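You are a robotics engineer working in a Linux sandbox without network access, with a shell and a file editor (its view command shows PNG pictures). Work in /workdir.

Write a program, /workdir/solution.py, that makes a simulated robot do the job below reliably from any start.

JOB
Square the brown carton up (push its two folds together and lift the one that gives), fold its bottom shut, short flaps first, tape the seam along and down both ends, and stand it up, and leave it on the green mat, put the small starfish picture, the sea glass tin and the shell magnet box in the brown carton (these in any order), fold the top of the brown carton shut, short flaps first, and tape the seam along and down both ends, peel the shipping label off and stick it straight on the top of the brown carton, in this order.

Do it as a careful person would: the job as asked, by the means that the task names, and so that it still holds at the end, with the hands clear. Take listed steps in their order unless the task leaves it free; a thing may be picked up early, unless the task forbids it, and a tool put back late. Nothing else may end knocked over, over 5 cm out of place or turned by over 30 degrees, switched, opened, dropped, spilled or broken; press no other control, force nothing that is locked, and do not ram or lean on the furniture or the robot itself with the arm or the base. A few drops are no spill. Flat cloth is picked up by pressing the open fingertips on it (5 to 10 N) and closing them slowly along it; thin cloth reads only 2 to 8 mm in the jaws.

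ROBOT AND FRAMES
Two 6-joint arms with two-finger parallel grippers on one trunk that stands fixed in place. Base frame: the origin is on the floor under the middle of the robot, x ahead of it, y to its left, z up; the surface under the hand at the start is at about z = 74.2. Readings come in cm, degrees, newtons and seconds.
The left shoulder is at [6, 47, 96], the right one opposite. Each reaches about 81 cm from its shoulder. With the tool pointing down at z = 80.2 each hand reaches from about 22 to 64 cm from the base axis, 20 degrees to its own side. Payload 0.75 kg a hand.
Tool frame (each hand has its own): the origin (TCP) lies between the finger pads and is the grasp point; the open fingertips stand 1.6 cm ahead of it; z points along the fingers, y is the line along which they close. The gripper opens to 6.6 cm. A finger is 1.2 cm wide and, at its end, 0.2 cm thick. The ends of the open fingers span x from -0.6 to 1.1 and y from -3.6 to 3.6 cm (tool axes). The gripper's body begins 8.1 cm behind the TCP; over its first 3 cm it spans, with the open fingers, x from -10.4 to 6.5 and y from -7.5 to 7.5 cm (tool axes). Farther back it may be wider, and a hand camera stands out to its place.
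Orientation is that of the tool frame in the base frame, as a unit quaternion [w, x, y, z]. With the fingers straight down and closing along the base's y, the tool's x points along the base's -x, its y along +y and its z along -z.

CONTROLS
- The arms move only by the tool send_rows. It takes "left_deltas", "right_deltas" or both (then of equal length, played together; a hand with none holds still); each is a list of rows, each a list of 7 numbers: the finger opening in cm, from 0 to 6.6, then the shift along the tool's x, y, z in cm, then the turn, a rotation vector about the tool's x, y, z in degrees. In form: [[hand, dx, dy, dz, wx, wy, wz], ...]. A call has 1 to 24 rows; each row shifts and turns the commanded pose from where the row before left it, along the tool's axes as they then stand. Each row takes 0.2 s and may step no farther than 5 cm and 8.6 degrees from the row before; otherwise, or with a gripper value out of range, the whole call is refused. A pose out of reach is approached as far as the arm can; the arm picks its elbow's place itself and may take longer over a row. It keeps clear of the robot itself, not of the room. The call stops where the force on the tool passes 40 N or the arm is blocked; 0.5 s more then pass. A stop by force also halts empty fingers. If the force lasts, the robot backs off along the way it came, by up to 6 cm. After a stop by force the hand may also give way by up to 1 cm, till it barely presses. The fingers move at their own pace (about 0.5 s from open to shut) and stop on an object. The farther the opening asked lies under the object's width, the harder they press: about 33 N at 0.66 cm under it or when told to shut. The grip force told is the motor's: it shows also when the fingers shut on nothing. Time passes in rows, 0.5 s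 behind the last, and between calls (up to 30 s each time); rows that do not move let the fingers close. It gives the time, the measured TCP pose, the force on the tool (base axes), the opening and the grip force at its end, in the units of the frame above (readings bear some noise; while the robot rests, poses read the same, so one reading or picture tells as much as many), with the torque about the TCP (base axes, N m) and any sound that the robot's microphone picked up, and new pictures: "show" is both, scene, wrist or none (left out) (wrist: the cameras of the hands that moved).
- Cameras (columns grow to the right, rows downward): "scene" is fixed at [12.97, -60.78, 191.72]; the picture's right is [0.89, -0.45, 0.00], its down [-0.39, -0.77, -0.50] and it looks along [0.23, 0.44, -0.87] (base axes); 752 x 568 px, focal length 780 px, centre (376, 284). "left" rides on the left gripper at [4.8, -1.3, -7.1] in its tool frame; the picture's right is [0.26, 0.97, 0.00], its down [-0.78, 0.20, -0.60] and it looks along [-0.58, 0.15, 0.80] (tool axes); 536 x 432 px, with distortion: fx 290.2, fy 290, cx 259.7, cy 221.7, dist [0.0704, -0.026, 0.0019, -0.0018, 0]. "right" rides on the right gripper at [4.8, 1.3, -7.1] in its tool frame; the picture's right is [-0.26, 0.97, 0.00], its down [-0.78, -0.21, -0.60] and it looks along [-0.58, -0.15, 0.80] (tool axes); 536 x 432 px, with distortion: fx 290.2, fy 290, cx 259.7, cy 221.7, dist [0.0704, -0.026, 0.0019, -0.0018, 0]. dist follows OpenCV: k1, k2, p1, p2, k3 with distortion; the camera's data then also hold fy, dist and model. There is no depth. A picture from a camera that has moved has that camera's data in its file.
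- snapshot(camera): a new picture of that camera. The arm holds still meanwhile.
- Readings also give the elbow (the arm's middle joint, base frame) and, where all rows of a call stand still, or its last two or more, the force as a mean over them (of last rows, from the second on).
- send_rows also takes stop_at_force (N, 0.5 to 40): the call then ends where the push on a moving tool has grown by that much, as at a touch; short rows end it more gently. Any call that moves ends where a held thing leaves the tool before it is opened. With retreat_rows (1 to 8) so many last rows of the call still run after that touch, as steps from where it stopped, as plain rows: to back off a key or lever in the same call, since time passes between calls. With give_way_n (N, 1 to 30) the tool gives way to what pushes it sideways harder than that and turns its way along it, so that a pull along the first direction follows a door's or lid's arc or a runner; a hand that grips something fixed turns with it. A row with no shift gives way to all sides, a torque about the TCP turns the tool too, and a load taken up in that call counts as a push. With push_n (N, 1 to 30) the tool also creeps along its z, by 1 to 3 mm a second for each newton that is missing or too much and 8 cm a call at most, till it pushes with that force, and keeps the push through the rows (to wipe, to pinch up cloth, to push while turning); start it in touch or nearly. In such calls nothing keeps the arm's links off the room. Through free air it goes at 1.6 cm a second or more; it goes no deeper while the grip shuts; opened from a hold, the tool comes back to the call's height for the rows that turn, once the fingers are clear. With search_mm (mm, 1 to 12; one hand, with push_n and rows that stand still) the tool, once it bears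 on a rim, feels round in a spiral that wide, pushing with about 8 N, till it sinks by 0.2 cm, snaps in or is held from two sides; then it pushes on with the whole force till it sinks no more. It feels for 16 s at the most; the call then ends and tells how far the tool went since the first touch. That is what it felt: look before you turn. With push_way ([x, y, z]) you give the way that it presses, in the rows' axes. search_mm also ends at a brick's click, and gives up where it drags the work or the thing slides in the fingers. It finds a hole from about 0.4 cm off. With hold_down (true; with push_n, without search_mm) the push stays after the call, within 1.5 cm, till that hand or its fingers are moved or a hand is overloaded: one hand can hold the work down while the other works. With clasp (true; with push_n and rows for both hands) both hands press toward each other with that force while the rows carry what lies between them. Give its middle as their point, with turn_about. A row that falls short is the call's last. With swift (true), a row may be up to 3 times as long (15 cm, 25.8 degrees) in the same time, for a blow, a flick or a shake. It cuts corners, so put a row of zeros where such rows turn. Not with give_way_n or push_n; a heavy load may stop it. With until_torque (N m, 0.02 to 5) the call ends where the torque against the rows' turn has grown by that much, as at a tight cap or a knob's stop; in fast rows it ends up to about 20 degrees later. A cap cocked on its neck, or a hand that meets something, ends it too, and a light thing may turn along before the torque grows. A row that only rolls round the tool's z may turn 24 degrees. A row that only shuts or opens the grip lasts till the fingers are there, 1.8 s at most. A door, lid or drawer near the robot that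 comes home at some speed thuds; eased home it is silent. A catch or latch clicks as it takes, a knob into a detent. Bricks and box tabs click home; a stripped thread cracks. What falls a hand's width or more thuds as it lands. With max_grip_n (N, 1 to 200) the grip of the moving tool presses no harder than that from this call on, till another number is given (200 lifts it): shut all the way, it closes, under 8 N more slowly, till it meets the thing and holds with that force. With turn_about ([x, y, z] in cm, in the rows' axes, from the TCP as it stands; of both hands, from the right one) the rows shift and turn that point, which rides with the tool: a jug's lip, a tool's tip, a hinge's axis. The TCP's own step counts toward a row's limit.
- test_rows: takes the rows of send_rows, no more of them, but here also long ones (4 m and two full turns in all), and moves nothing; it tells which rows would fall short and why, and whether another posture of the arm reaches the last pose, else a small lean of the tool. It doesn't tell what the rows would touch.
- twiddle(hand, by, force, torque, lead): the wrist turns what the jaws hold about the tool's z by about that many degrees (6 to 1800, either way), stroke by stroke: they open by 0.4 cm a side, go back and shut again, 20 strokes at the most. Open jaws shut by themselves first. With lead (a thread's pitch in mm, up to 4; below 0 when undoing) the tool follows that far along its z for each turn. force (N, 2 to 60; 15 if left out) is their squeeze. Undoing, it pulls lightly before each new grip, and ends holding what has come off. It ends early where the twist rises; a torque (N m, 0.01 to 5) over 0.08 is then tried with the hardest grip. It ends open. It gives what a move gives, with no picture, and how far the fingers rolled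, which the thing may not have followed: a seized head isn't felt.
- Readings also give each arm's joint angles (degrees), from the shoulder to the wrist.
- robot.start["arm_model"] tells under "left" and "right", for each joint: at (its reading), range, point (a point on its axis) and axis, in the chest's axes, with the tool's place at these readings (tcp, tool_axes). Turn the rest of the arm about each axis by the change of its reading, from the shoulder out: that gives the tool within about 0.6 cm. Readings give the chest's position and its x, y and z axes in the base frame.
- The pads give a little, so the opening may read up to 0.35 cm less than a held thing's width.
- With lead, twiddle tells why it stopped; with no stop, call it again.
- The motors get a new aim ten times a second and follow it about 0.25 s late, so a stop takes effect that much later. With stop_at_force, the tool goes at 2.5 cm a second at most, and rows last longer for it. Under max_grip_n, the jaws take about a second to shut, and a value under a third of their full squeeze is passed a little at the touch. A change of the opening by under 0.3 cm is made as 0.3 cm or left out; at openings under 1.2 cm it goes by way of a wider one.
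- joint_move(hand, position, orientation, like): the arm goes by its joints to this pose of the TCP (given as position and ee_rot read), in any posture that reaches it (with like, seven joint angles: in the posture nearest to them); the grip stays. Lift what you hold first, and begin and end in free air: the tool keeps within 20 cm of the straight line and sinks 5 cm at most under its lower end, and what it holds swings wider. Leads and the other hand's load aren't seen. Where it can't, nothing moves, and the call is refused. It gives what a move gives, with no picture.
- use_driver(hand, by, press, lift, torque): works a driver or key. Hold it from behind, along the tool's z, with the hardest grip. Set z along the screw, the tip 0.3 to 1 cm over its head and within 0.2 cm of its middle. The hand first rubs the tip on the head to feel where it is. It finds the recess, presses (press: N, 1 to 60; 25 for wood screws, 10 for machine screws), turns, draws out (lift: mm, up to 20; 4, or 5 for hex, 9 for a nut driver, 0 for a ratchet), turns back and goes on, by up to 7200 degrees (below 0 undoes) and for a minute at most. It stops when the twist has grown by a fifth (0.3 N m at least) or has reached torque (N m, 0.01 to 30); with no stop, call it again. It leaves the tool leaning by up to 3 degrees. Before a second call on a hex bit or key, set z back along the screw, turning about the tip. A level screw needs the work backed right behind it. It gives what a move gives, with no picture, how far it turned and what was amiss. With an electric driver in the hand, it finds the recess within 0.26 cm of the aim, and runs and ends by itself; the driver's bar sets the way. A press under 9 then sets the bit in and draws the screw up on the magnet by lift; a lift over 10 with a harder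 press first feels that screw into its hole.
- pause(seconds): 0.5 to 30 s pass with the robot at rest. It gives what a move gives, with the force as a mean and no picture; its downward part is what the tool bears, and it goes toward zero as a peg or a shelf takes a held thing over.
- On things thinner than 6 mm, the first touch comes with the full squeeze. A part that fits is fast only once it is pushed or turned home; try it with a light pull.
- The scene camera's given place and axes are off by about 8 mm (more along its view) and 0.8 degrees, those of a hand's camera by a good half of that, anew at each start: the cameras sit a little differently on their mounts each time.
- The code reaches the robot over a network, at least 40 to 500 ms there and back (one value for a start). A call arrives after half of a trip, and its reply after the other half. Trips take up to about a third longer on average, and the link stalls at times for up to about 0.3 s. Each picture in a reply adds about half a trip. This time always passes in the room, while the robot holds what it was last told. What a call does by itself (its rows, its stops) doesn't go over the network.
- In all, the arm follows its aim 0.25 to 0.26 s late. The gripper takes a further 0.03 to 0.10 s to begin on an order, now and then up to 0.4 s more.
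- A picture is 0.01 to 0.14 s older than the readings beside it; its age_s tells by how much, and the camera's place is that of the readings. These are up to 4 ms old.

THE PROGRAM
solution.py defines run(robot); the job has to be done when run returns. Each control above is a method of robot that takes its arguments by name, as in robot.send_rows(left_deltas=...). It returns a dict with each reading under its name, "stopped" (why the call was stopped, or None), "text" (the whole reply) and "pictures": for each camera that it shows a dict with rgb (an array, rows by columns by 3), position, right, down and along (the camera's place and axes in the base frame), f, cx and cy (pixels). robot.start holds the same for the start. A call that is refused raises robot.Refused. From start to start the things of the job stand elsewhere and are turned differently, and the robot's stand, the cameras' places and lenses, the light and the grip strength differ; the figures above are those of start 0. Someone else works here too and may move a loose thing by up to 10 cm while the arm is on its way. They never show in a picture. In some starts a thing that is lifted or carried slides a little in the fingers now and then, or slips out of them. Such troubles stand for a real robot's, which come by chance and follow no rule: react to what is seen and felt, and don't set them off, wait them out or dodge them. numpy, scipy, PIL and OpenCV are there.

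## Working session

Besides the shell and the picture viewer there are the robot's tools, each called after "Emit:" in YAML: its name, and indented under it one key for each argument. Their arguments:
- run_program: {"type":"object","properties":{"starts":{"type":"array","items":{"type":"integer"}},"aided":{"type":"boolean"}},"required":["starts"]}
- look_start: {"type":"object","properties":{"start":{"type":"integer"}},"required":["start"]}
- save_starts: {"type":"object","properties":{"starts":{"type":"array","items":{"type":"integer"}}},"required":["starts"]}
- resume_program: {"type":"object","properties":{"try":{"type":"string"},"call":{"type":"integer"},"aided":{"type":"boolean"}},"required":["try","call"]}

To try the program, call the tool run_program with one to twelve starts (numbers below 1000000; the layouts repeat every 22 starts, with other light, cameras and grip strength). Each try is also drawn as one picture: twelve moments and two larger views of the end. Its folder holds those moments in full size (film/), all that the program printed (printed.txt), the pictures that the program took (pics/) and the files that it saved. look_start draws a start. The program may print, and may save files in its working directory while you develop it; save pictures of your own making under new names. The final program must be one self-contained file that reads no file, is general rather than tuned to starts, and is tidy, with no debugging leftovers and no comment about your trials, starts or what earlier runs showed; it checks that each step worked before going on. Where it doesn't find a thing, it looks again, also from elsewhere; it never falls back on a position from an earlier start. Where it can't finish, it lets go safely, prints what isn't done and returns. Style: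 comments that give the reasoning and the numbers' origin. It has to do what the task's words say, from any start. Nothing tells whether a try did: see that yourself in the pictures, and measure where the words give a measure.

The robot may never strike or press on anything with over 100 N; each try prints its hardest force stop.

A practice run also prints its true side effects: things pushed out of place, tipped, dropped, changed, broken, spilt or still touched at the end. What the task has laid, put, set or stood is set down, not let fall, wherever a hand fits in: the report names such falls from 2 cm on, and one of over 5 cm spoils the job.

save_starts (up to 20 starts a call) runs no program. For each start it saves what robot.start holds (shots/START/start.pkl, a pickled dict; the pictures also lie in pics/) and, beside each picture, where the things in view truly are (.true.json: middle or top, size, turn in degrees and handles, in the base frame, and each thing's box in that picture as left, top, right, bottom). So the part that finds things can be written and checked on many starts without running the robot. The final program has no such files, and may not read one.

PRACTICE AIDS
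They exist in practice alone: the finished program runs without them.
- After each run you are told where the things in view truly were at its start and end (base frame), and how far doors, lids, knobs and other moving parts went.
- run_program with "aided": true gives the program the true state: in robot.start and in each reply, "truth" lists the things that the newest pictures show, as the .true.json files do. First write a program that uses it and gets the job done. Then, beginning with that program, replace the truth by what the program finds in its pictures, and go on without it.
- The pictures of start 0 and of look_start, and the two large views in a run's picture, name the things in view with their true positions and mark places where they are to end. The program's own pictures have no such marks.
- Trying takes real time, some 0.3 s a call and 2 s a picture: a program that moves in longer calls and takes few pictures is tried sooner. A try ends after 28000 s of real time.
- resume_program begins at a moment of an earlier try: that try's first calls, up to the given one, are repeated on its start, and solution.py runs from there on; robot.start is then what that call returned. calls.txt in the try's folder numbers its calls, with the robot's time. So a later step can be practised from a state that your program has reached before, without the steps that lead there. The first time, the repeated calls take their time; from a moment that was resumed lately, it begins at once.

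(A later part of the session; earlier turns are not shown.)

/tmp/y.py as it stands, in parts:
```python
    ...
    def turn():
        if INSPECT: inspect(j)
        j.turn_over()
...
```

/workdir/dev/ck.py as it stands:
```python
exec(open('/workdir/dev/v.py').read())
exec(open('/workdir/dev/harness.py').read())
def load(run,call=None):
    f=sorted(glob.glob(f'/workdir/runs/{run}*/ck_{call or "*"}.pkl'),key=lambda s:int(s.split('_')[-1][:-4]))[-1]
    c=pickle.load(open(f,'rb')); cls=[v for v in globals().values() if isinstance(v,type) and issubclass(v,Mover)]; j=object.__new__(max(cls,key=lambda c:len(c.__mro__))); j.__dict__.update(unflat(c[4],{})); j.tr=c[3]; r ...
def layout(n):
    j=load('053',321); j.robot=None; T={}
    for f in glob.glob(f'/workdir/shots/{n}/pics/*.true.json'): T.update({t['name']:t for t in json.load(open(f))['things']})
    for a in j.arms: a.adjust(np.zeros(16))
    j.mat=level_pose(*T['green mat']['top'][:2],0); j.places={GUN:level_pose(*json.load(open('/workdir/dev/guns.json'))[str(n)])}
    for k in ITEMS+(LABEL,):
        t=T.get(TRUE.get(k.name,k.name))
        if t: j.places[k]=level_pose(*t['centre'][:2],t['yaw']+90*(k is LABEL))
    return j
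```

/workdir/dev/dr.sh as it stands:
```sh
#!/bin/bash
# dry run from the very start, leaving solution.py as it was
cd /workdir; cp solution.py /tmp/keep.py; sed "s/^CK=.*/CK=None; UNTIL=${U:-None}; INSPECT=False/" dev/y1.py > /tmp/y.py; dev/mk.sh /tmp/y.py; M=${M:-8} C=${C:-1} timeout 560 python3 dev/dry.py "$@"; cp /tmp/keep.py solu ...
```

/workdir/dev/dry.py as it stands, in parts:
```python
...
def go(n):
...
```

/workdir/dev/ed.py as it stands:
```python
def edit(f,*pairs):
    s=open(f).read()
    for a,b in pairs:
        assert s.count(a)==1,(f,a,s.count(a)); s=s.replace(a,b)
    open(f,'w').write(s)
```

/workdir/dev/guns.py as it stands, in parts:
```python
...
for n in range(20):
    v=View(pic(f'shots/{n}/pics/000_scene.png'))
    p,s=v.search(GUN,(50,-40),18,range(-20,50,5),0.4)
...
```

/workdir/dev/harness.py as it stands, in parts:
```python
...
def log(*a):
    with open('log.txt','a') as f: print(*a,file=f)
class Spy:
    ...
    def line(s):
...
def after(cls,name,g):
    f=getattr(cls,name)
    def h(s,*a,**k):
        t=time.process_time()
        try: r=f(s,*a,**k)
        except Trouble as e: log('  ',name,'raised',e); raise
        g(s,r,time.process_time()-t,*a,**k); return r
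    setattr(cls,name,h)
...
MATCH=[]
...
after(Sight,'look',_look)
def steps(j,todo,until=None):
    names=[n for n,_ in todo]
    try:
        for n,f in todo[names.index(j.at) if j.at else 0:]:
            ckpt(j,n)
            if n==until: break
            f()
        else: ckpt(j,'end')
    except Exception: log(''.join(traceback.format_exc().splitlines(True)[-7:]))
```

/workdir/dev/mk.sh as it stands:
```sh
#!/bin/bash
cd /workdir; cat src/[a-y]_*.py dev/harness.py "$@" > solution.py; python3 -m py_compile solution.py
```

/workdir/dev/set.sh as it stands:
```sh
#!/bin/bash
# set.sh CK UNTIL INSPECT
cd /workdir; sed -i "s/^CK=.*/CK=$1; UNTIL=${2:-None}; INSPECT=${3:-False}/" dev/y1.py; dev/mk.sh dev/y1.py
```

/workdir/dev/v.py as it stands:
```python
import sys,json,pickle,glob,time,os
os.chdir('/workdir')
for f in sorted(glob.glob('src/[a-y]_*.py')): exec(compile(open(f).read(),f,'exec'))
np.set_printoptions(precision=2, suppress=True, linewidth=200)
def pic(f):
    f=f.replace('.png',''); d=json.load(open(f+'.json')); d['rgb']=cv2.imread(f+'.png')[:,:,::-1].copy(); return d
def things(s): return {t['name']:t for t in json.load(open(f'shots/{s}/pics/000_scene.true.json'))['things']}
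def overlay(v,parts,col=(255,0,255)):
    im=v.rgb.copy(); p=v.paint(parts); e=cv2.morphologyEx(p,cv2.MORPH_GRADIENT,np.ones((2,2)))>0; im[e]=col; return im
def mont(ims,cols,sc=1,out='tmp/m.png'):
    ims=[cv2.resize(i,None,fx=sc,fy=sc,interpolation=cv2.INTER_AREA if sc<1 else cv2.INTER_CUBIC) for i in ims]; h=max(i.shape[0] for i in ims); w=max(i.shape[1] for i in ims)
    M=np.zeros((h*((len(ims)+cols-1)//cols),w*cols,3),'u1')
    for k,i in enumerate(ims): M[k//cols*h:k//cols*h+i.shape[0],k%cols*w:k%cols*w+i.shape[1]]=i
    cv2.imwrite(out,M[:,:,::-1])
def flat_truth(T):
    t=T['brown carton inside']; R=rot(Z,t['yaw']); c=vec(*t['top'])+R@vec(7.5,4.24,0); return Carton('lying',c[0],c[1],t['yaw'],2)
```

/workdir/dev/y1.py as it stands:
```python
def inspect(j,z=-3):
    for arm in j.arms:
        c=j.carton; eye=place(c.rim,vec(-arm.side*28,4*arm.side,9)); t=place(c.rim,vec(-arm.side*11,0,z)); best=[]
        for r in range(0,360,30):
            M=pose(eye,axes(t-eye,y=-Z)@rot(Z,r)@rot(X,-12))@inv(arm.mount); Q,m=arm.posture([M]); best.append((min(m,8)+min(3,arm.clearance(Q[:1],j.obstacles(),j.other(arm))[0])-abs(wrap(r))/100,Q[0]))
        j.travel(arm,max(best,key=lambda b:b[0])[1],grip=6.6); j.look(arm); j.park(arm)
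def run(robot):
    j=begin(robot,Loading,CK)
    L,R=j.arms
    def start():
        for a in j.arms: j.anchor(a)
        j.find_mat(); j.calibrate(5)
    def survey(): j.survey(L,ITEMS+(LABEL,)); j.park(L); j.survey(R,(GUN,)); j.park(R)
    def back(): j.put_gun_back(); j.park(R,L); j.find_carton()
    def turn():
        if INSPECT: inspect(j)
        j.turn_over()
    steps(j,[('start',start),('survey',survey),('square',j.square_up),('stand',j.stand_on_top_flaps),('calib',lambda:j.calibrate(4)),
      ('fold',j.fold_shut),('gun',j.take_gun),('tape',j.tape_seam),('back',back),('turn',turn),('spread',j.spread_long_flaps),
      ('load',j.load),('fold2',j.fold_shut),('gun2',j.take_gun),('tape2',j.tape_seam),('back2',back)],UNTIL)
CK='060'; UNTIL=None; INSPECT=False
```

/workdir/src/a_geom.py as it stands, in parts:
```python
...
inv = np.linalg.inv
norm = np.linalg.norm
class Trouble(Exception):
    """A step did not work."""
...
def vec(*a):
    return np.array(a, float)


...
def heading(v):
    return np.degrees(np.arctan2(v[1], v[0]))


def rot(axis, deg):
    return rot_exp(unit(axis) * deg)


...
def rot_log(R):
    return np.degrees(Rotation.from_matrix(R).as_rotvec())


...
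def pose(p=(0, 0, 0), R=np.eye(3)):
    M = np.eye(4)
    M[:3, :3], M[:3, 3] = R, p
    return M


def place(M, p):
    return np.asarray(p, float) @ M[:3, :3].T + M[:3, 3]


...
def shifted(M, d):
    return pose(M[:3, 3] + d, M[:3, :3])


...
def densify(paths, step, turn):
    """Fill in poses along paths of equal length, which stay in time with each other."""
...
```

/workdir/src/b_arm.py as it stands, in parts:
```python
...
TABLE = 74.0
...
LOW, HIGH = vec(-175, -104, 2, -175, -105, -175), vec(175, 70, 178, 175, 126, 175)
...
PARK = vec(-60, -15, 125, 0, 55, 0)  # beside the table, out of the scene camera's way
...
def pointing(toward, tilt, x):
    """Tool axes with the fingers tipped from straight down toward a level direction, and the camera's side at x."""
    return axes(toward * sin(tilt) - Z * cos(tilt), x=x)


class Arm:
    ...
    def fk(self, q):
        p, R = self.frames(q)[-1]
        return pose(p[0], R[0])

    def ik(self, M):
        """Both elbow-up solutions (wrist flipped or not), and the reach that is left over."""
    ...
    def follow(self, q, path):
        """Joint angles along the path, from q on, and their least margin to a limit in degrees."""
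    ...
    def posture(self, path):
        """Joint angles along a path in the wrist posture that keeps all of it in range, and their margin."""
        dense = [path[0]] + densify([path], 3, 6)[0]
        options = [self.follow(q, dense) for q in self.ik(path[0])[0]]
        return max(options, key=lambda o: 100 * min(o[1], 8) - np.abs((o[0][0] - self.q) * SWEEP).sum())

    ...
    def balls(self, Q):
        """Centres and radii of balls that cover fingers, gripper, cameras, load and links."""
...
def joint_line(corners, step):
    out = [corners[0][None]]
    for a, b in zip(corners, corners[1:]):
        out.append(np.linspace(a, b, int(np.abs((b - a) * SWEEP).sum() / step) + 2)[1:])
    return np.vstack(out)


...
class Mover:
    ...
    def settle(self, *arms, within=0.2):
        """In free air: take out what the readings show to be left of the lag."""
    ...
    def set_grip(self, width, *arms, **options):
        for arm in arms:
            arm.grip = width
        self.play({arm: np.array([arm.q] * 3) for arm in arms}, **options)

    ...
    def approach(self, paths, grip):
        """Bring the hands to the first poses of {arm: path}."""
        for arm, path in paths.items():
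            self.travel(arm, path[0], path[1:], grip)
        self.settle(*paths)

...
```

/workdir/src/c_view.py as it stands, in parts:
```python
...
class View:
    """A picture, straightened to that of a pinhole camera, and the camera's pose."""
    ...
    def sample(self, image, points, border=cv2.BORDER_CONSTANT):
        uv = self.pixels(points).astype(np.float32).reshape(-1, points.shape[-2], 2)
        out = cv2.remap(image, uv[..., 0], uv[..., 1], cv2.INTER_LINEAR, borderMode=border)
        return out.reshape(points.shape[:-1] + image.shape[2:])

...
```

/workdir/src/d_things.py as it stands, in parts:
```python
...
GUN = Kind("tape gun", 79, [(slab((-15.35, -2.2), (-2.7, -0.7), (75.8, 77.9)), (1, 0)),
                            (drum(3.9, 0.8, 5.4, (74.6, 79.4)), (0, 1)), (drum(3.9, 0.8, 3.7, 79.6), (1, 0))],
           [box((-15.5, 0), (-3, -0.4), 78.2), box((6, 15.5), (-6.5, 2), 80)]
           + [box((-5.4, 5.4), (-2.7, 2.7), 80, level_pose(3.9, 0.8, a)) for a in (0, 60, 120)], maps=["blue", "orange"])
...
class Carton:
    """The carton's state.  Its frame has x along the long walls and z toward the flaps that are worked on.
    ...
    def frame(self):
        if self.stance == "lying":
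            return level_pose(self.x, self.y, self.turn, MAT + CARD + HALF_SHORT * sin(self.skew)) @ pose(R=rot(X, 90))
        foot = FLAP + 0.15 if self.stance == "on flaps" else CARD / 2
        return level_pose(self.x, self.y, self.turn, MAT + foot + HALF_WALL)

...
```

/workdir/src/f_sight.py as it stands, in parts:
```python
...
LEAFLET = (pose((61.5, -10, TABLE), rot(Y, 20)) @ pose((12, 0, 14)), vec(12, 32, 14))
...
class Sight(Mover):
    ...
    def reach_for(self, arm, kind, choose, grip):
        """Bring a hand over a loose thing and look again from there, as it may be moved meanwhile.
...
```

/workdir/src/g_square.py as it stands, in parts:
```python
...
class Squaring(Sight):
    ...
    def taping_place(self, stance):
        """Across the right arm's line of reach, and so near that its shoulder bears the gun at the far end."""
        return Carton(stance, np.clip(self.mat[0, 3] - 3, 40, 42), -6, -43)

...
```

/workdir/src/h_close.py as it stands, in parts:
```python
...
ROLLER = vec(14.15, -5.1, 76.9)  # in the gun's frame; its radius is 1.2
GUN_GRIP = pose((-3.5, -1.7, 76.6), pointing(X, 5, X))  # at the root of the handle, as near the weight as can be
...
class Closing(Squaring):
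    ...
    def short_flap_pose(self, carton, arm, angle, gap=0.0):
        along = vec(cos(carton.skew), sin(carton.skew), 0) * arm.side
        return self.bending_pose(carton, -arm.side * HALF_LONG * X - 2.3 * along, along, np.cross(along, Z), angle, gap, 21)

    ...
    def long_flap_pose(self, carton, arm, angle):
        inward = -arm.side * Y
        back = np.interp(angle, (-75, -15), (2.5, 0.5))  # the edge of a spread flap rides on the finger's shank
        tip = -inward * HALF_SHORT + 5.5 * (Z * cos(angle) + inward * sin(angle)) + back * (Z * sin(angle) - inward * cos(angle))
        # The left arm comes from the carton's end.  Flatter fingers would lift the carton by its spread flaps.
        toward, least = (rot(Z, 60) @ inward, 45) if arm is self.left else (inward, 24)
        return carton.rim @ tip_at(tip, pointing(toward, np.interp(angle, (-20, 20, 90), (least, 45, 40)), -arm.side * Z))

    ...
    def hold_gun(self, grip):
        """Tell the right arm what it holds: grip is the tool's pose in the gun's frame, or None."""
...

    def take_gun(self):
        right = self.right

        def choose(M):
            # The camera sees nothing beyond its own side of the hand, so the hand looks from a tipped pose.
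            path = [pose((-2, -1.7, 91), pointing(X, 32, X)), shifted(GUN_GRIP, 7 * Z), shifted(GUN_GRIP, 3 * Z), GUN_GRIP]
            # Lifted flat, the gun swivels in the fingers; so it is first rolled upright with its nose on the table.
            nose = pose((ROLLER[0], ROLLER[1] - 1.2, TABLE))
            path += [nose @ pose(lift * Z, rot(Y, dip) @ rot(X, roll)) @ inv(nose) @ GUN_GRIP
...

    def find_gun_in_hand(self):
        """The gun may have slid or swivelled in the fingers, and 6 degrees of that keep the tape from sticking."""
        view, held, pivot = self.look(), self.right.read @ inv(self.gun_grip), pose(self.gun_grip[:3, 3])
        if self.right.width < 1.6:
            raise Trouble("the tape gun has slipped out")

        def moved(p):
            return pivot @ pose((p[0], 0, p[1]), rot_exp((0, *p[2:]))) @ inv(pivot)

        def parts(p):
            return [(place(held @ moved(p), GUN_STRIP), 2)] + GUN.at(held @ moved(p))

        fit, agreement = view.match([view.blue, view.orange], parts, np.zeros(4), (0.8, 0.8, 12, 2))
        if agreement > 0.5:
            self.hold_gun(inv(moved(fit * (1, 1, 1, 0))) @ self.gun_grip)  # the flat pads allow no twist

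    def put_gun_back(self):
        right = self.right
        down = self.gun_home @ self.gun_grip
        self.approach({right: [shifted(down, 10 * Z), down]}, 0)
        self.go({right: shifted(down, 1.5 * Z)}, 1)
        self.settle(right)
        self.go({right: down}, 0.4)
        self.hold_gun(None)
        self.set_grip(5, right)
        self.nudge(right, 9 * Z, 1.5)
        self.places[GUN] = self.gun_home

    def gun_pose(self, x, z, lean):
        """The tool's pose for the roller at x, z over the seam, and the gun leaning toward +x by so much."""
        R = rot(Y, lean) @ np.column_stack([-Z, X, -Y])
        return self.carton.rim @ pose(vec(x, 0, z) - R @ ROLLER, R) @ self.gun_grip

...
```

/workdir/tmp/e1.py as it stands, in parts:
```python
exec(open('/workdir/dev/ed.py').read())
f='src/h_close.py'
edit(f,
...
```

```bash
cd /workdir; cat > tmp/t8.py <<'EOF'
exec(open('/workdir/dev/ck.py').read())
j=layout(15); L,R=j.arms; R.grip=2
for x,y,t in ((44,-4,-52),(42,-6,-50),(42,-7,-47),(40,-7,-47),(42,-6,-46),(42,-6,-43),(40,-6,-43)):
  for st in ('on flaps','on bottom'):
    c=j.carton=Carton(st,x,y,t); o=''
    for arm in j.arms:
        P=[j.short_flap_pose(c,arm,a) for a in (0,20,40,70,95,140,80,40)]; P=[shifted(P[0],4.5*Z)]+P; Q,m=arm.posture(P); k=np.minimum(Q-LOW,HIGH-Q).min(0); o+=' | sh %.0f j%d'%(m,k.argmin()+1)
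        P=[j.long_flap_pose(c,arm,a) for a in (-62 if st=='on bottom' else 0,-20 if st=='on bottom' else 0,0,40,90)]; P=[shifted(P[0],3.5*arm.side*c.frame[:3,1])]+P; Q,m=arm.posture(P); k=np.minimum(Q-LOW,HIGH-Q).min(0); o+=' lg %.0f j%d q5 %.0f'%(m,k.argmin()+1,np.abs(Q[:,4]).min())
    print(x,y,t,o)
for n in (0,1,2,3,15):
    j=layout(n); M=j.places[GUN]; R=j.right
    path = [pose((-2, -1.7, 91), pointing(X, 32, X)), shifted(GUN_GRIP, 7 * Z), shifted(GUN_GRIP, 3 * Z), GUN_GRIP]
    nose = pose((ROLLER[0], ROLLER[1] - 1.2, TABLE))
    path += [nose @ pose(lift * Z, rot(Y, dip) @ rot(X, roll)) @ inv(nose) @ GUN_GRIP for roll, dip, lift in ((25, 3, 0), (50, 8, 0), (75, 25, 6), (85, 45, 10))]
    print(n,M[:2,3],heading(M[:,0]))
    P=[M@p for p in path]
    for q in R.ik(P[0])[0]:
        out=[]
        for k in range(len(P)):
            q=R.follow(q,[P[0]] if k==0 else densify([P[k-1:k+1]],3,5)[0])[0][-1]; out.append(q[3:].round().astype(int).tolist())
        print('   ',out)
EOF
python3 tmp/t8.py
```

```text
44 -4 -52  | sh 16 j5 lg 23 j2 q5 47 | sh 16 j2 lg 21 j6 q5 24
44 -4 -52  | sh 27 j2 lg 19 j2 q5 39 | sh 28 j2 lg 18 j6 q5 14
42 -6 -50  | sh 15 j2 lg 29 j2 q5 44 | sh 26 j2 lg 18 j6 q5 21
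42 -6 -50  | sh 27 j2 lg 23 j2 q5 35 | sh 32 j2 lg 15 j6 q5 11
42 -7 -47  | sh 13 j2 lg 32 j2 q5 42 | sh 26 j2 lg 9 j6 q5 19
42 -7 -47  | sh 25 j2 lg 25 j2 q5 33 | sh 32 j2 lg 7 j6 q5 7
40 -7 -47  | sh 18 j2 lg 35 j2 q5 40 | sh 33 j2 lg 13 j6 q5 19
40 -7 -47  | sh 28 j2 lg 28 j2 q5 31 | sh 34 j2 lg 11 j6 q5 8
42 -6 -46  | sh 17 j2 lg 34 j2 q5 41 | sh 22 j2 lg 8 j6 q5 19
42 -6 -46  | sh 27 j2 lg 26 j2 q5 32 | sh 30 j2 lg 6 j6 q5 7
42 -6 -43  | sh 18 j2 lg 35 j2 q5 39 | sh 19 j2 lg -0 j6 q5 19
42 -6 -43  | sh 28 j2 lg 29 j2 q5 29 | sh 29 j2 lg -1 j6 q5 5
40 -6 -43  | sh 23 j2 lg 38 j2 q5 36 | sh 27 j2 lg 4 j6 q5 18
40 -6 -43  | sh 30 j2 lg 31 j2 q5 27 | sh 32 j2 lg 3 j6 q5 5
0 [ 49.5 -39.8] 25.000000000000004
    [[28, 28, 134], [2, 47, 158], [3, 41, 158], [3, 36, 158], [25, 63, 136], [36, 92, 136], [58, 125, 173], [85, 131, 226]]
    [[-152, -28, -46], [-178, -47, -22], [-177, -41, -22], [-177, -36, -22], [-155, -63, -44], [-144, -92, -44], [-122, -125, -7], [-95, -131, 46]]
1 [ 48.4 -38.4] 0.0
    [[-18, 23, -152], [-1, 45, -169], [-1, 39, -168], [-2, 34, -168], [36, 46, -209], [51, 70, -222], [62, 99, -199], [74, 107, -164]]
    [[162, -23, 28], [179, -45, 11], [179, -39, 12], [178, -34, 12], [216, -46, -29], [231, -70, -42], [242, -99, -19], [254, -107, 16]]
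2 [ 50.1 -37.2] -10.0
    [[-31, 29, -128], [-3, 47, -155], [-3, 41, -155], [-3, 36, -154], [39, 41, -200], [60, 62, -220], [69, 90, -200], [77, 98, -167]]
    [[149, -29, 52], [177, -47, 25], [177, -41, 25], [177, -36, 26], [219, -41, -20], [240, -62, -40], [249, -90, -20], [257, -98, 13]]
3 [ 45. -37.] -10.0
    [[-35, 29, -121], [-3, 43, -152], [-4, 36, -152], [-4, 31, -151], [44, 36, -206], [61, 60, -227], [67, 89, -206], [75, 98, -173]]
    [[145, -29, 59], [177, -43, 28], [176, -36, 28], [176, -31, 29], [224, -36, -26], [241, -60, -47], [247, -89, -26], [255, -98, 7]]
15 [ 49. -41.] -8.0
    [[-25, 25, -141], [-2, 45, -163], [-2, 39, -163], [-2, 34, -162], [38, 44, -206], [54, 66, -222], [64, 95, -200], [74, 104, -166]]
    [[155, -25, 39], [178, -45, 17], [178, -39, 17], [178, -34, 18], [218, -44, -26], [234, -66, -42], [244, -95, -20], [254, -104, 14]]
```

```bash
cd /workdir; cat > tmp/t8.py <<'EOF'
exec(open('/workdir/dev/ck.py').read())
for n in range(20):
    j=layout(n); M=j.places[GUN]; R=j.right; j.carton=j.taping_place('on flaps'); R.q=PARK
    pivot=pose(GUN_GRIP[:3,3]); o=''
    for r0,rl in ((8,25),(11,30)):
        def rolled(a): return pivot@pose(R=rot(X,a))@inv(pivot)
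        g=rolled(r0)@GUN_GRIP
        path = [rolled(rl)@pose((-2, -1.7, 91), pointing(X, 25, X)), g@pose(-7*Z), g@pose(-3*Z), g]
        nose = pose((ROLLER[0], ROLLER[1] - 1.2, TABLE))
        path += [nose @ pose(lift * Z, rot(Y, dip) @ rot(X, roll)) @ inv(nose) @ GUN_GRIP for roll, dip, lift in ((30, 2, 0), (50, 4, 0), (52, 8, 8))]
        P=[M@p for p in path]; q=min(R.ik(P[0])[0],key=lambda q:q[4]); Q,m=R.follow(q,densify([P],3,5)[0])
        j.hold_gun(GUN_GRIP); S=R.posture([j.gun_pose(8,8,55)])[0][0]; T=[]
        for q in joint_line([Q[-1],S],3):
            G=R.fk(q)@inv(GUN_GRIP); T.append(np.cross(G[:3,0],Z)@G[:3,1])
        o+=' | m%.0f q4 %.0f..%.0f q5 %.0f..%.0f T%.2f'%(m,Q[:,3].min(),Q[:,3].max(),Q[:,4].min(),Q[:,4].max(),np.abs(T).max())
    print(n,M[:2,3],'%.0f'%heading(M[:,0]),o,S[3:].round())
EOF
python3 tmp/t8.py; ls runs/064_start15/pics | head -30
```

```text
0 [ 49.5 -39.8] 25  | m3 q4 -168..-142 q5 -102..-41 T0.61 | m3 q4 -165..-141 q5 -102..-44 T0.61 [120.  45. -76.]
1 [ 48.4 -38.4] 0  | m6 q4 -169..-126 q5 -79..-33 T0.61 | m11 q4 -164..-126 q5 -79..-33 T0.61 [120.  45. -76.]
2 [ 50.1 -37.2] -10  | m4 q4 -171..-117 q5 -70..-30 T0.61 | m9 q4 -166..-117 q5 -70..-32 T0.61 [120.  45. -76.]
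3 [ 45. -37.] -10  | m4 q4 -171..-114 q5 -68..-26 T0.61 | m10 q4 -165..-114 q5 -68..-26 T0.61 [120.  45. -76.]
4 [ 45. -37.] -10  | m4 q4 -171..-114 q5 -68..-26 T0.61 | m10 q4 -165..-114 q5 -68..-26 T0.61 [120.  45. -76.]
5 [ 45. -37.] -10  | m4 q4 -171..-114 q5 -68..-26 T0.61 | m10 q4 -165..-114 q5 -68..-26 T0.61 [120.  45. -76.]
6 [ 45. -37.] -10  | m4 q4 -171..-114 q5 -68..-26 T0.61 | m10 q4 -165..-114 q5 -68..-26 T0.61 [120.  45. -76.]
7 [ 48.7 -40.6] -10  | m5 q4 -170..-120 q5 -73..-31 T0.61 | m10 q4 -165..-120 q5 -73..-31 T0.61 [118.  45. -74.]
8 [ 48.8 -42.6] 20  | m6 q4 -168..-142 q5 -99..-40 T0.61 | m6 q4 -165..-141 q5 -99..-42 T0.61 [120.  45. -76.]
9 [ 42.4 -38.3] 5  | m8 q4 -167..-129 q5 -80..-27 T0.61 | m12 q4 -163..-129 q5 -80..-28 T0.61 [120.  45. -76.]
10 [ 62. -43.] 0  | m4 q4 -171..-131 q5 -94..-51 T0.61 | m8 q4 -167..-131 q5 -94..-53 T0.61 [118.  45. -74.]
11 [ 49. -41.] -8  | m5 q4 -170..-122 q5 -75..-32 T0.61 | m10 q4 -165..-122 q5 -75..-32 T0.61 [118.  45. -74.]
12 [ 49. -41.] -8  | m5 q4 -170..-122 q5 -75..-32 T0.61 | m10 q4 -165..-122 q5 -75..-32 T0.61 [118.  45. -74.]
13 [ 41. -37.] 20  | m8 q4 -167..-138 q5 -88..-30 T0.61 | m12 q4 -163..-136 q5 -88..-31 T0.61 [120.  45. -76.]
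14 [ 43.8 -36.1] -10  | m4 q4 -171..-112 q5 -67..-25 T0.61 | m10 q4 -165..-112 q5 -67..-24 T0.61 [120.  45. -76.]
15 [ 49. -41.] -8  | m5 q4 -170..-122 q5 -75..-32 T0.61 | m10 q4 -165..-122 q5 -75..-32 T0.61 [118.  45. -74.]
16 [ 49. -41.] -8  | m5 q4 -170..-122 q5 -75..-32 T0.61 | m10 q4 -165..-122 q5 -75..-32 T0.61 [118.  45. -74.]
17 [ 53.7 -39.8] 15  | m6 q4 -169..-137 q5 -97..-44 T0.61 | m8 q4 -165..-137 q5 -97..-45 T0.61 [118.  45. -74.]
18 [ 45. -37.] -10  | m4 q4 -171..-114 q5 -68..-26 T0.61 | m10 q4 -165..-114 q5 -68..-26 T0.61 [120.  45. -76.]
19 [ 44.9 -36.7] -10  | m4 q4 -171..-114 q5 -68..-26 T0.61 | m10 q4 -165..-114 q5 -68..-26 T0.61 [120.  45. -76.]
581_right.json
581_right.png
587_right.json
587_right.png
592_right.json
592_right.png
595_right.json
595_right.png
597_scene.json
597_scene.png
604_right.json
604_right.png
606_scene.json
606_scene.png
610_right.json
610_right.png
612_scene.json
612_scene.png
616_scene.json
616_scene.png
646_scene.json
646_scene.png
```

```bash
cd /workdir; python3 - <<'EOF'
import re
s=open('src/h_close.py').read()
a=s.index('    def take_gun(self):'); b=s.index('    def find_gun_in_hand(self):')
s=s[:a]+'''    def gun_path(self, home):
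        """Tool poses to look at the gun, to reach it, and to raise it.

        Lifted flat, the gun swivels in the fingers, so it is rolled on to its edge with its nose on the table.
        The hand begins with 11 degrees of that roll, which keeps the forearm off the end of its turn.
        """
        def rolled(point, roll, dip=0):
            return home @ pose(point, rot(Y, dip) @ rot(X, roll)) @ pose(-point)

        # The camera sees nothing beyond its own side of the hand, so the hand looks from a tipped pose.
        look = rolled(GUN_GRIP[:3, 3], 30) @ pose((-2, -1.7, 91), pointing(X, 28, X))
        reach = [rolled(GUN_GRIP[:3, 3], 11) @ GUN_GRIP @ pose(-back * Z) for back in (7, 3, 0)]
        nose = vec(ROLLER[0], ROLLER[1] - 1.2, TABLE)
        options = [[look] + reach + [shifted(rolled(nose, roll, dip), lift * Z) @ GUN_GRIP
                                     for roll, dip, lift in ((25, 1, 0), (most, 3, 0), (most, 5, 9))] for most in (60, 52, 45, 38)]
        return max(options, key=lambda path: min(self.right.posture(path)[1], 5))

    def take_gun(self):
        right = self.right
        for _ in range(3):
            path = self.reach_for(right, GUN, self.gun_path, 5)
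            self.go({right: path[1:3]}, 1.5)
            self.settle(right)
            self.go({right: path[3]}, 0.7)
            self.settle(right)
            self.set_grip(0, right, max_grip_n=200)
            if 1.6 < right.width < 2.7:
                self.gun_home = self.places.pop(GUN)
                self.hold_gun(GUN_GRIP)
                self.go({right: path[4:]}, 1.2, 5)
                return
            self.set_grip(5, right)
            self.go({right: path[1]})
        raise Trouble("the tape gun could not be gripped")

'''+s[b:]
a=s.index('    def put_gun_back(self):'); b=s.index('    def gun_pose(self')
s=s[:a]+'''    def put_gun_back(self):
        right = self.right
        path = self.gun_path(self.gun_home)
        down = [P @ inv(GUN_GRIP) @ self.gun_grip for P in path[:2:-1]]
        self.approach({right: down}, 0)
        self.go({right: down[1:]}, 1, 5)
        self.hold_gun(None)
        self.set_grip(5, right)
        self.go({right: right.aim @ pose(-8 * Z)}, 1.5)
        self.places[GUN] = self.gun_home

'''+s[b:]
open('src/h_close.py','w').write(s)
EOF
sed -i 's/np.clip(self.mat\[0, 3\] - 3, 40, 42), -6, -43)/np.clip(self.mat[0, 3] - 3, 40, 42), -7, -47)/' src/g_square.py; time dev/dr.sh 15 0 1 2 10 17
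```

```text
15 18s cpu == end call 306 t 788 square_up.l:9/0.9 fold_shut.l:3/8.2 fold_shut.r:8/8.0 take_gun.r:10/-2.1 tape_seam.r:26/-1.8 back.r:10/-2.9 turn.l:17/0.6 turn.r:12/0.8 load.l:7/-2.2
0 21s cpu == end call 311 t 820 square_up.l:7/2.5 take_gun.r:15/-5.1 tape_seam.r:26/0.1 back.r:15/-5.1 turn.l:26/1.0 load.l:15/-2.2
1 17s cpu == end call 304 t 783 square_up.l:7/2.5 take_gun.r:11/-2.1 tape_seam.r:26/0.1 back.r:10/-2.9 turn.l:26/0.6 load.l:15/-2.2
2 11s cpu == end call 306 t 788 square_up.l:7/2.5 take_gun.r:9/-2.1 tape_seam.r:26/0.1 back.r:8/-2.9 load.l:10/-2.2
10 14s cpu == end call 304 t 790 square_up.l:7/1.8 fold_shut.l:3/8.7 fold_shut.r:8/8.0 take_gun.r:8/-5.4 tape_seam.r:26/-1.8 back.r:8/-6.0 turn.l:22/0.5 load.l:7/-2.2
17 13s cpu == end call 310 t 815 square_up.l:7/2.5 fold_shut.l:3/8.7 fold_shut.r:8/8.0 take_gun.r:15/-4.9 tape_seam.r:26/-1.8 back.r:15/-5.1 load.l:7/-2.2
real	1m35.781s
user	1m35.493s
sys	0m0.321s
```

```bash
cd /workdir; cat > tmp/t9.py <<'EOF'
exec(open('/workdir/dev/ck.py').read())
for n in range(20):
    T={}
    for f in glob.glob(f'/workdir/shots/{n}/pics/*.true.json'): T.update({t['name']:t for t in json.load(open(f))['things']})
    k=[t for nm,t in T.items() if 'leaflet' in nm or 'card' in nm or 'instr' in nm]
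    print(n,T['green mat']['top'],[(t['name'],t.get('centre'),t.get('yaw'),t.get('size')) for t in k])
j=layout(15); R=j.right; R.grip=2; j.hold_gun(GUN_GRIP)
for st in ('on flaps','on bottom'):
  j.carton=j.taping_place(st)
  for p in ((8,8,55),(17,4,45),(15,-4.2,45),(12.5,0,55),(0,1.4,15),(-11,1.4,-15),(-13.7,-0.6,-60),(-12.5,-4.7,-60),(-13.5,-4.8,-30),(-19,-4.5,-12),(12,7,30)):
    Q,m=R.posture([j.gun_pose(*p)]); P,r=R.balls(Q); M,half=LEAFLET; e=np.abs((P[0]-M[:3,3])@M[:3,:3])-half; g=norm(np.maximum(e,0),axis=1)+np.minimum(e.max(1),0)-r
    print(st,p,'leaflet',g.argmin(),g.min().round(1),P[0,g.argmin()],'table',(P[0,:,2]-TABLE-r).argmin(),(P[0,:,2]-TABLE-r).min().round(1))
EOF
python3 tmp/t9.py
```

```text
0 [42.8, -1.5, 74.2] []
1 [42.8, -1.5, 74.2] []
2 [42.8, -1.5, 74.2] []
3 [42.8, -1.5, 74.2] []
4 [42.8, -1.5, 74.2] []
5 [42.8, -1.5, 74.2] []
6 [42.8, -1.5, 74.2] []
7 [47.8, -6.5, 74.2] []
8 [42.8, -1.5, 74.2] []
9 [37.8, -1.5, 74.2] []
10 [47.8, -6.5, 74.2] []
11 [47.8, -6.5, 74.2] []
12 [47.8, -6.5, 74.2] []
13 [37.8, -1.5, 74.2] []
14 [42.8, -1.5, 74.2] []
15 [47.8, -6.5, 74.2] []
16 [47.8, -6.5, 74.2] []
17 [47.8, -6.5, 74.2] []
18 [42.8, -1.5, 74.2] []
19 [42.8, -1.5, 74.2] []
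on flaps (8, 8, 55) leaflet 14 8.4 [ 55.5 -21.5 100.4] table 14 20.1
on flaps (17, 4, 45) leaflet 14 2.2 [ 61.4 -27.8  98.5] table 14 18.2
on flaps (15, -4.2, 45) leaflet 14 0.7 [ 60.  -26.3  90.3] table 14 10.0
on flaps (12.5, 0, 55) leaflet 14 2.8 [ 58.6 -24.8  92.4] table 14 12.1
on flaps (0, 1.4, 15) leaflet 14 16.0 [ 47.7 -13.1 101.2] table 15 16.0
on flaps (-11, 1.4, -15) leaflet 14 27.5 [ 36.6  -1.2 104.2] table 15 16.0
on flaps (-13.7, -0.6, -60) leaflet 15 30.0 [32.7  3.  90.8] table 15 14.0
on flaps (-12.5, -4.7, -60) leaflet 15 27.9 [33.5  2.1 86.7] table 15 9.9
on flaps (-13.5, -4.8, -30) leaflet 15 28.5 [32.8  2.9 86.6] table 15 9.8
on flaps (-19, -4.5, -12) leaflet 14 30.1 [31.5  4.2 98.2] table 15 10.1
on flaps (12, 7, 30) leaflet 14 8.1 [ 57.2 -23.3 104.3] table 15 21.6
on bottom (8, 8, 55) leaflet 14 5.9 [ 55.5 -21.5  93. ] table 14 12.7
on bottom (17, 4, 45) leaflet 14 -0.4 [ 61.4 -27.8  91.1] table 14 10.8
on bottom (15, -4.2, 45) leaflet 14 -1.9 [ 60.  -26.3  82.9] table 14 2.6
on bottom (12.5, 0, 55) leaflet 14 0.2 [ 58.6 -24.8  85. ] table 14 4.7
on bottom (0, 1.4, 15) leaflet 14 13.4 [ 47.7 -13.1  93.7] table 15 8.6
on bottom (-11, 1.4, -15) leaflet 14 24.9 [36.6 -1.2 96.8] table 15 8.6
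on bottom (-13.7, -0.6, -60) leaflet 15 27.5 [32.7  3.  83.4] table 15 6.6
on bottom (-12.5, -4.7, -60) leaflet 15 25.7 [33.5  2.1 79.3] table 15 2.5
on bottom (-13.5, -4.8, -30) leaflet 15 26.4 [32.8  2.9 79.2] table 15 2.4
on bottom (-19, -4.5, -12) leaflet 14 27.6 [31.5  4.2 90.7] table 15 2.7
on bottom (12, 7, 30) leaflet 14 5.6 [ 57.2 -23.3  96.9] table 15 14.2
```

```bash
cd /workdir; cat > tmp/t9.py <<'EOF'
exec(open('/workdir/dev/v.py').read())
ims=[]
for n in (0,1,7,9,10,13,15,17):
    v=View(pic(f'shots/{n}/pics/000_scene'))
    xs,ys=np.arange(90,15,-0.3),np.arange(60,-60,-0.3)
    P=np.stack(np.meshgrid(xs,ys,[74.0],indexing='ij'),-1)[:,:,0]
    im=v.sample(v.rgb,P).copy()
    for x in (60,70): im[int((90-x)/0.3),::4]=(255,0,0)
    for y in (-20,0,20,-40): im[::4,int((60-y)/0.3)]=(255,0,0)
    cv2.putText(im,str(n),(5,20),0,0.7,(255,255,0),2); ims.append(im)
mont(ims,3,1.0)
EOF
python3 tmp/t9.py
```

```text
(no output)
```

View /workdir/tmp/m.png

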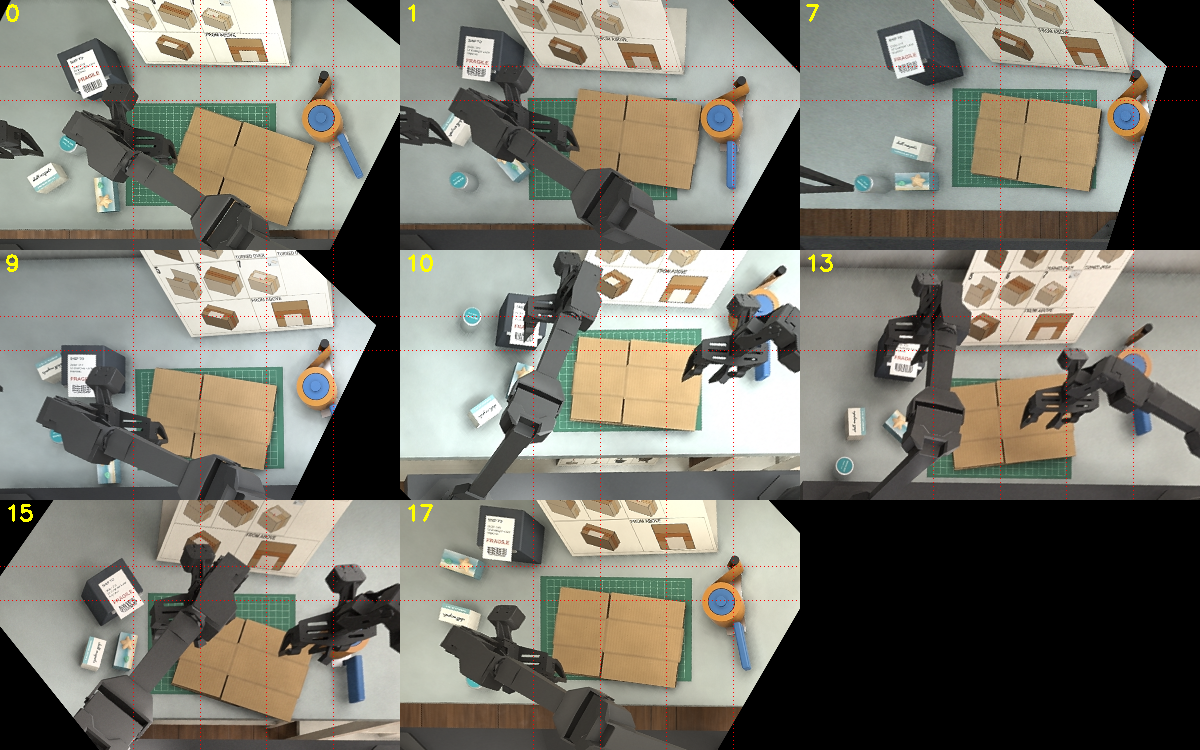

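```bash
cd /workdir; python3 - <<'EOF'
exec(open('/workdir/dev/ed.py').read())
edit('dev/y1.py',("('back2',back)]","('back2',back),('look2',lambda:INSPECT and inspect(j))]"))
edit('dev/harness.py',("def steps(j,todo","""def _gun(j,r,t):
    G=inv(GUN_GRIP)@j.gun_grip; log('   in hand',place(j.gun_grip,(0,0,0))-GUN_GRIP[:3,3],rot_log(G[:3,:3]),'agree %.2f'%MATCH[-1][0]); j.robot.rd=j.right.read; j.robot.line()
after(Closing,'find_gun_in_hand',_gun)
def steps(j,todo"""))
EOF
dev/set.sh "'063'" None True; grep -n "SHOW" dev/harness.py
```

```text
24:            if name=='send_rows' and SHOW and not s.quiet and 'show' not in kw: kw['show']=SHOW
39:SHOW=None
```

Emit:
resume_program:
  try: "063_start15"
  call: 468
  aided: true

```text
start 15: the program ran to its end; ended at 1376 s after 144 calls; force stops 0; side effects: none; picture: runs/065_start15/film.png
truly, at the start (base frame, cm): brown carton middle [44.1, -5.3, 74.4], turned -108.0 degrees; green mat top [47.8, -6.5, 74.2], turned -90.0 degrees; small starfish picture middle [44.9, 22.7, 75.6], turned -11.0 degrees; brown carton inside top [40.1, -4.0, 82.0], turned -108.0 degrees; sea glass tin middle [34.0, 24.7, 75.8], turned -68.0 degrees; shell magnet box middle [43.9, 32.1, 75.6], turned 165.0 degrees; shipping label middle [58.0, 25.9, 81.5], turned -56.0 degrees; brown carton front bottom flap middle [35.9, -2.6, 74.4], turned to 0.0 degrees (shut 90.0, open 0.0); brown carton left bottom flap middle [37.3, 0.6, 75.0], turned to 0.0 degrees (shut 90.0, open 0.0); brown carton back bottom flap middle [31.3, -16.9, 75.3], turned to 0.0 degrees (shut 90.0, open 0.0); brown carton left wall middle [45.2, -1.9, 75.0], turned to 2.0 degrees (shut 90.0, open 0.0); brown carton back wall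 middle [39.5, -19.5, 75.3], turned to 178.0 degrees (shut 90.0, open 0.0); brown carton front top flap middle [52.3, -7.9, 74.4], turned to 0.0 degrees (shut 90.0, open 0.0); brown carton left top flap middle [53.0, -4.4, 75.0], turned to 0.0 degrees (shut 90.0, open 0.0); brown carton back top flap middle [47.7, -22.2, 75.3], turned to 0.0 degrees (shut 90.0, open 0.0); label feeder middle [60.1, 27.3, 77.7], turned -56.0 degrees
truly, at the end (base frame, cm): brown carton middle [47.0, -1.7, 79.2], turned -45.0 degrees; shipping label middle [58.0, 25.9, 81.5], turned -56.0 degrees; blue tape gun middle [46.2, -45.5, 76.9], turned 4.0 degrees
truly, parts that move: brown carton front bottom flap turns from 90 (shut) to 0 (open) degrees: 0 at the start, 0 to 90.2 on the way, 90 at the end; brown carton left bottom flap turns from 90 (shut) to 0 (open) degrees: 0 at the start, 0 to 89.9 on the way, 89.7 at the end; brown carton back bottom flap turns from 90 (shut) to 0 (open) degrees: 0 at the start, 0 to 90.1 on the way, 90 at the end; brown carton left wall turns from 90 (shut) to 0 (open) degrees: 2 at the start, 2 to 89.2 on the way, 89 at the end; brown carton back wall turns from 90 (shut) to 0 (open) degrees: 178 at the start, 90.7 to 178 on the way, 91 at the end; brown carton front top flap turns from 90 (shut) to 0 (open) degrees: 0 at the start, -112.6 to 90.3 on the way, 90.3 at the end; brown carton left top flap turns from 90 (shut) to 0 (open) degrees: 0 at the start, -0.3 to 135.5 on the way, 90 at the end; brown carton back top flap turns from 90 (shut) to 0 (open) degrees: 0 at the start, -104.6 to 90.3 on the way, 90.1 at the end
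```

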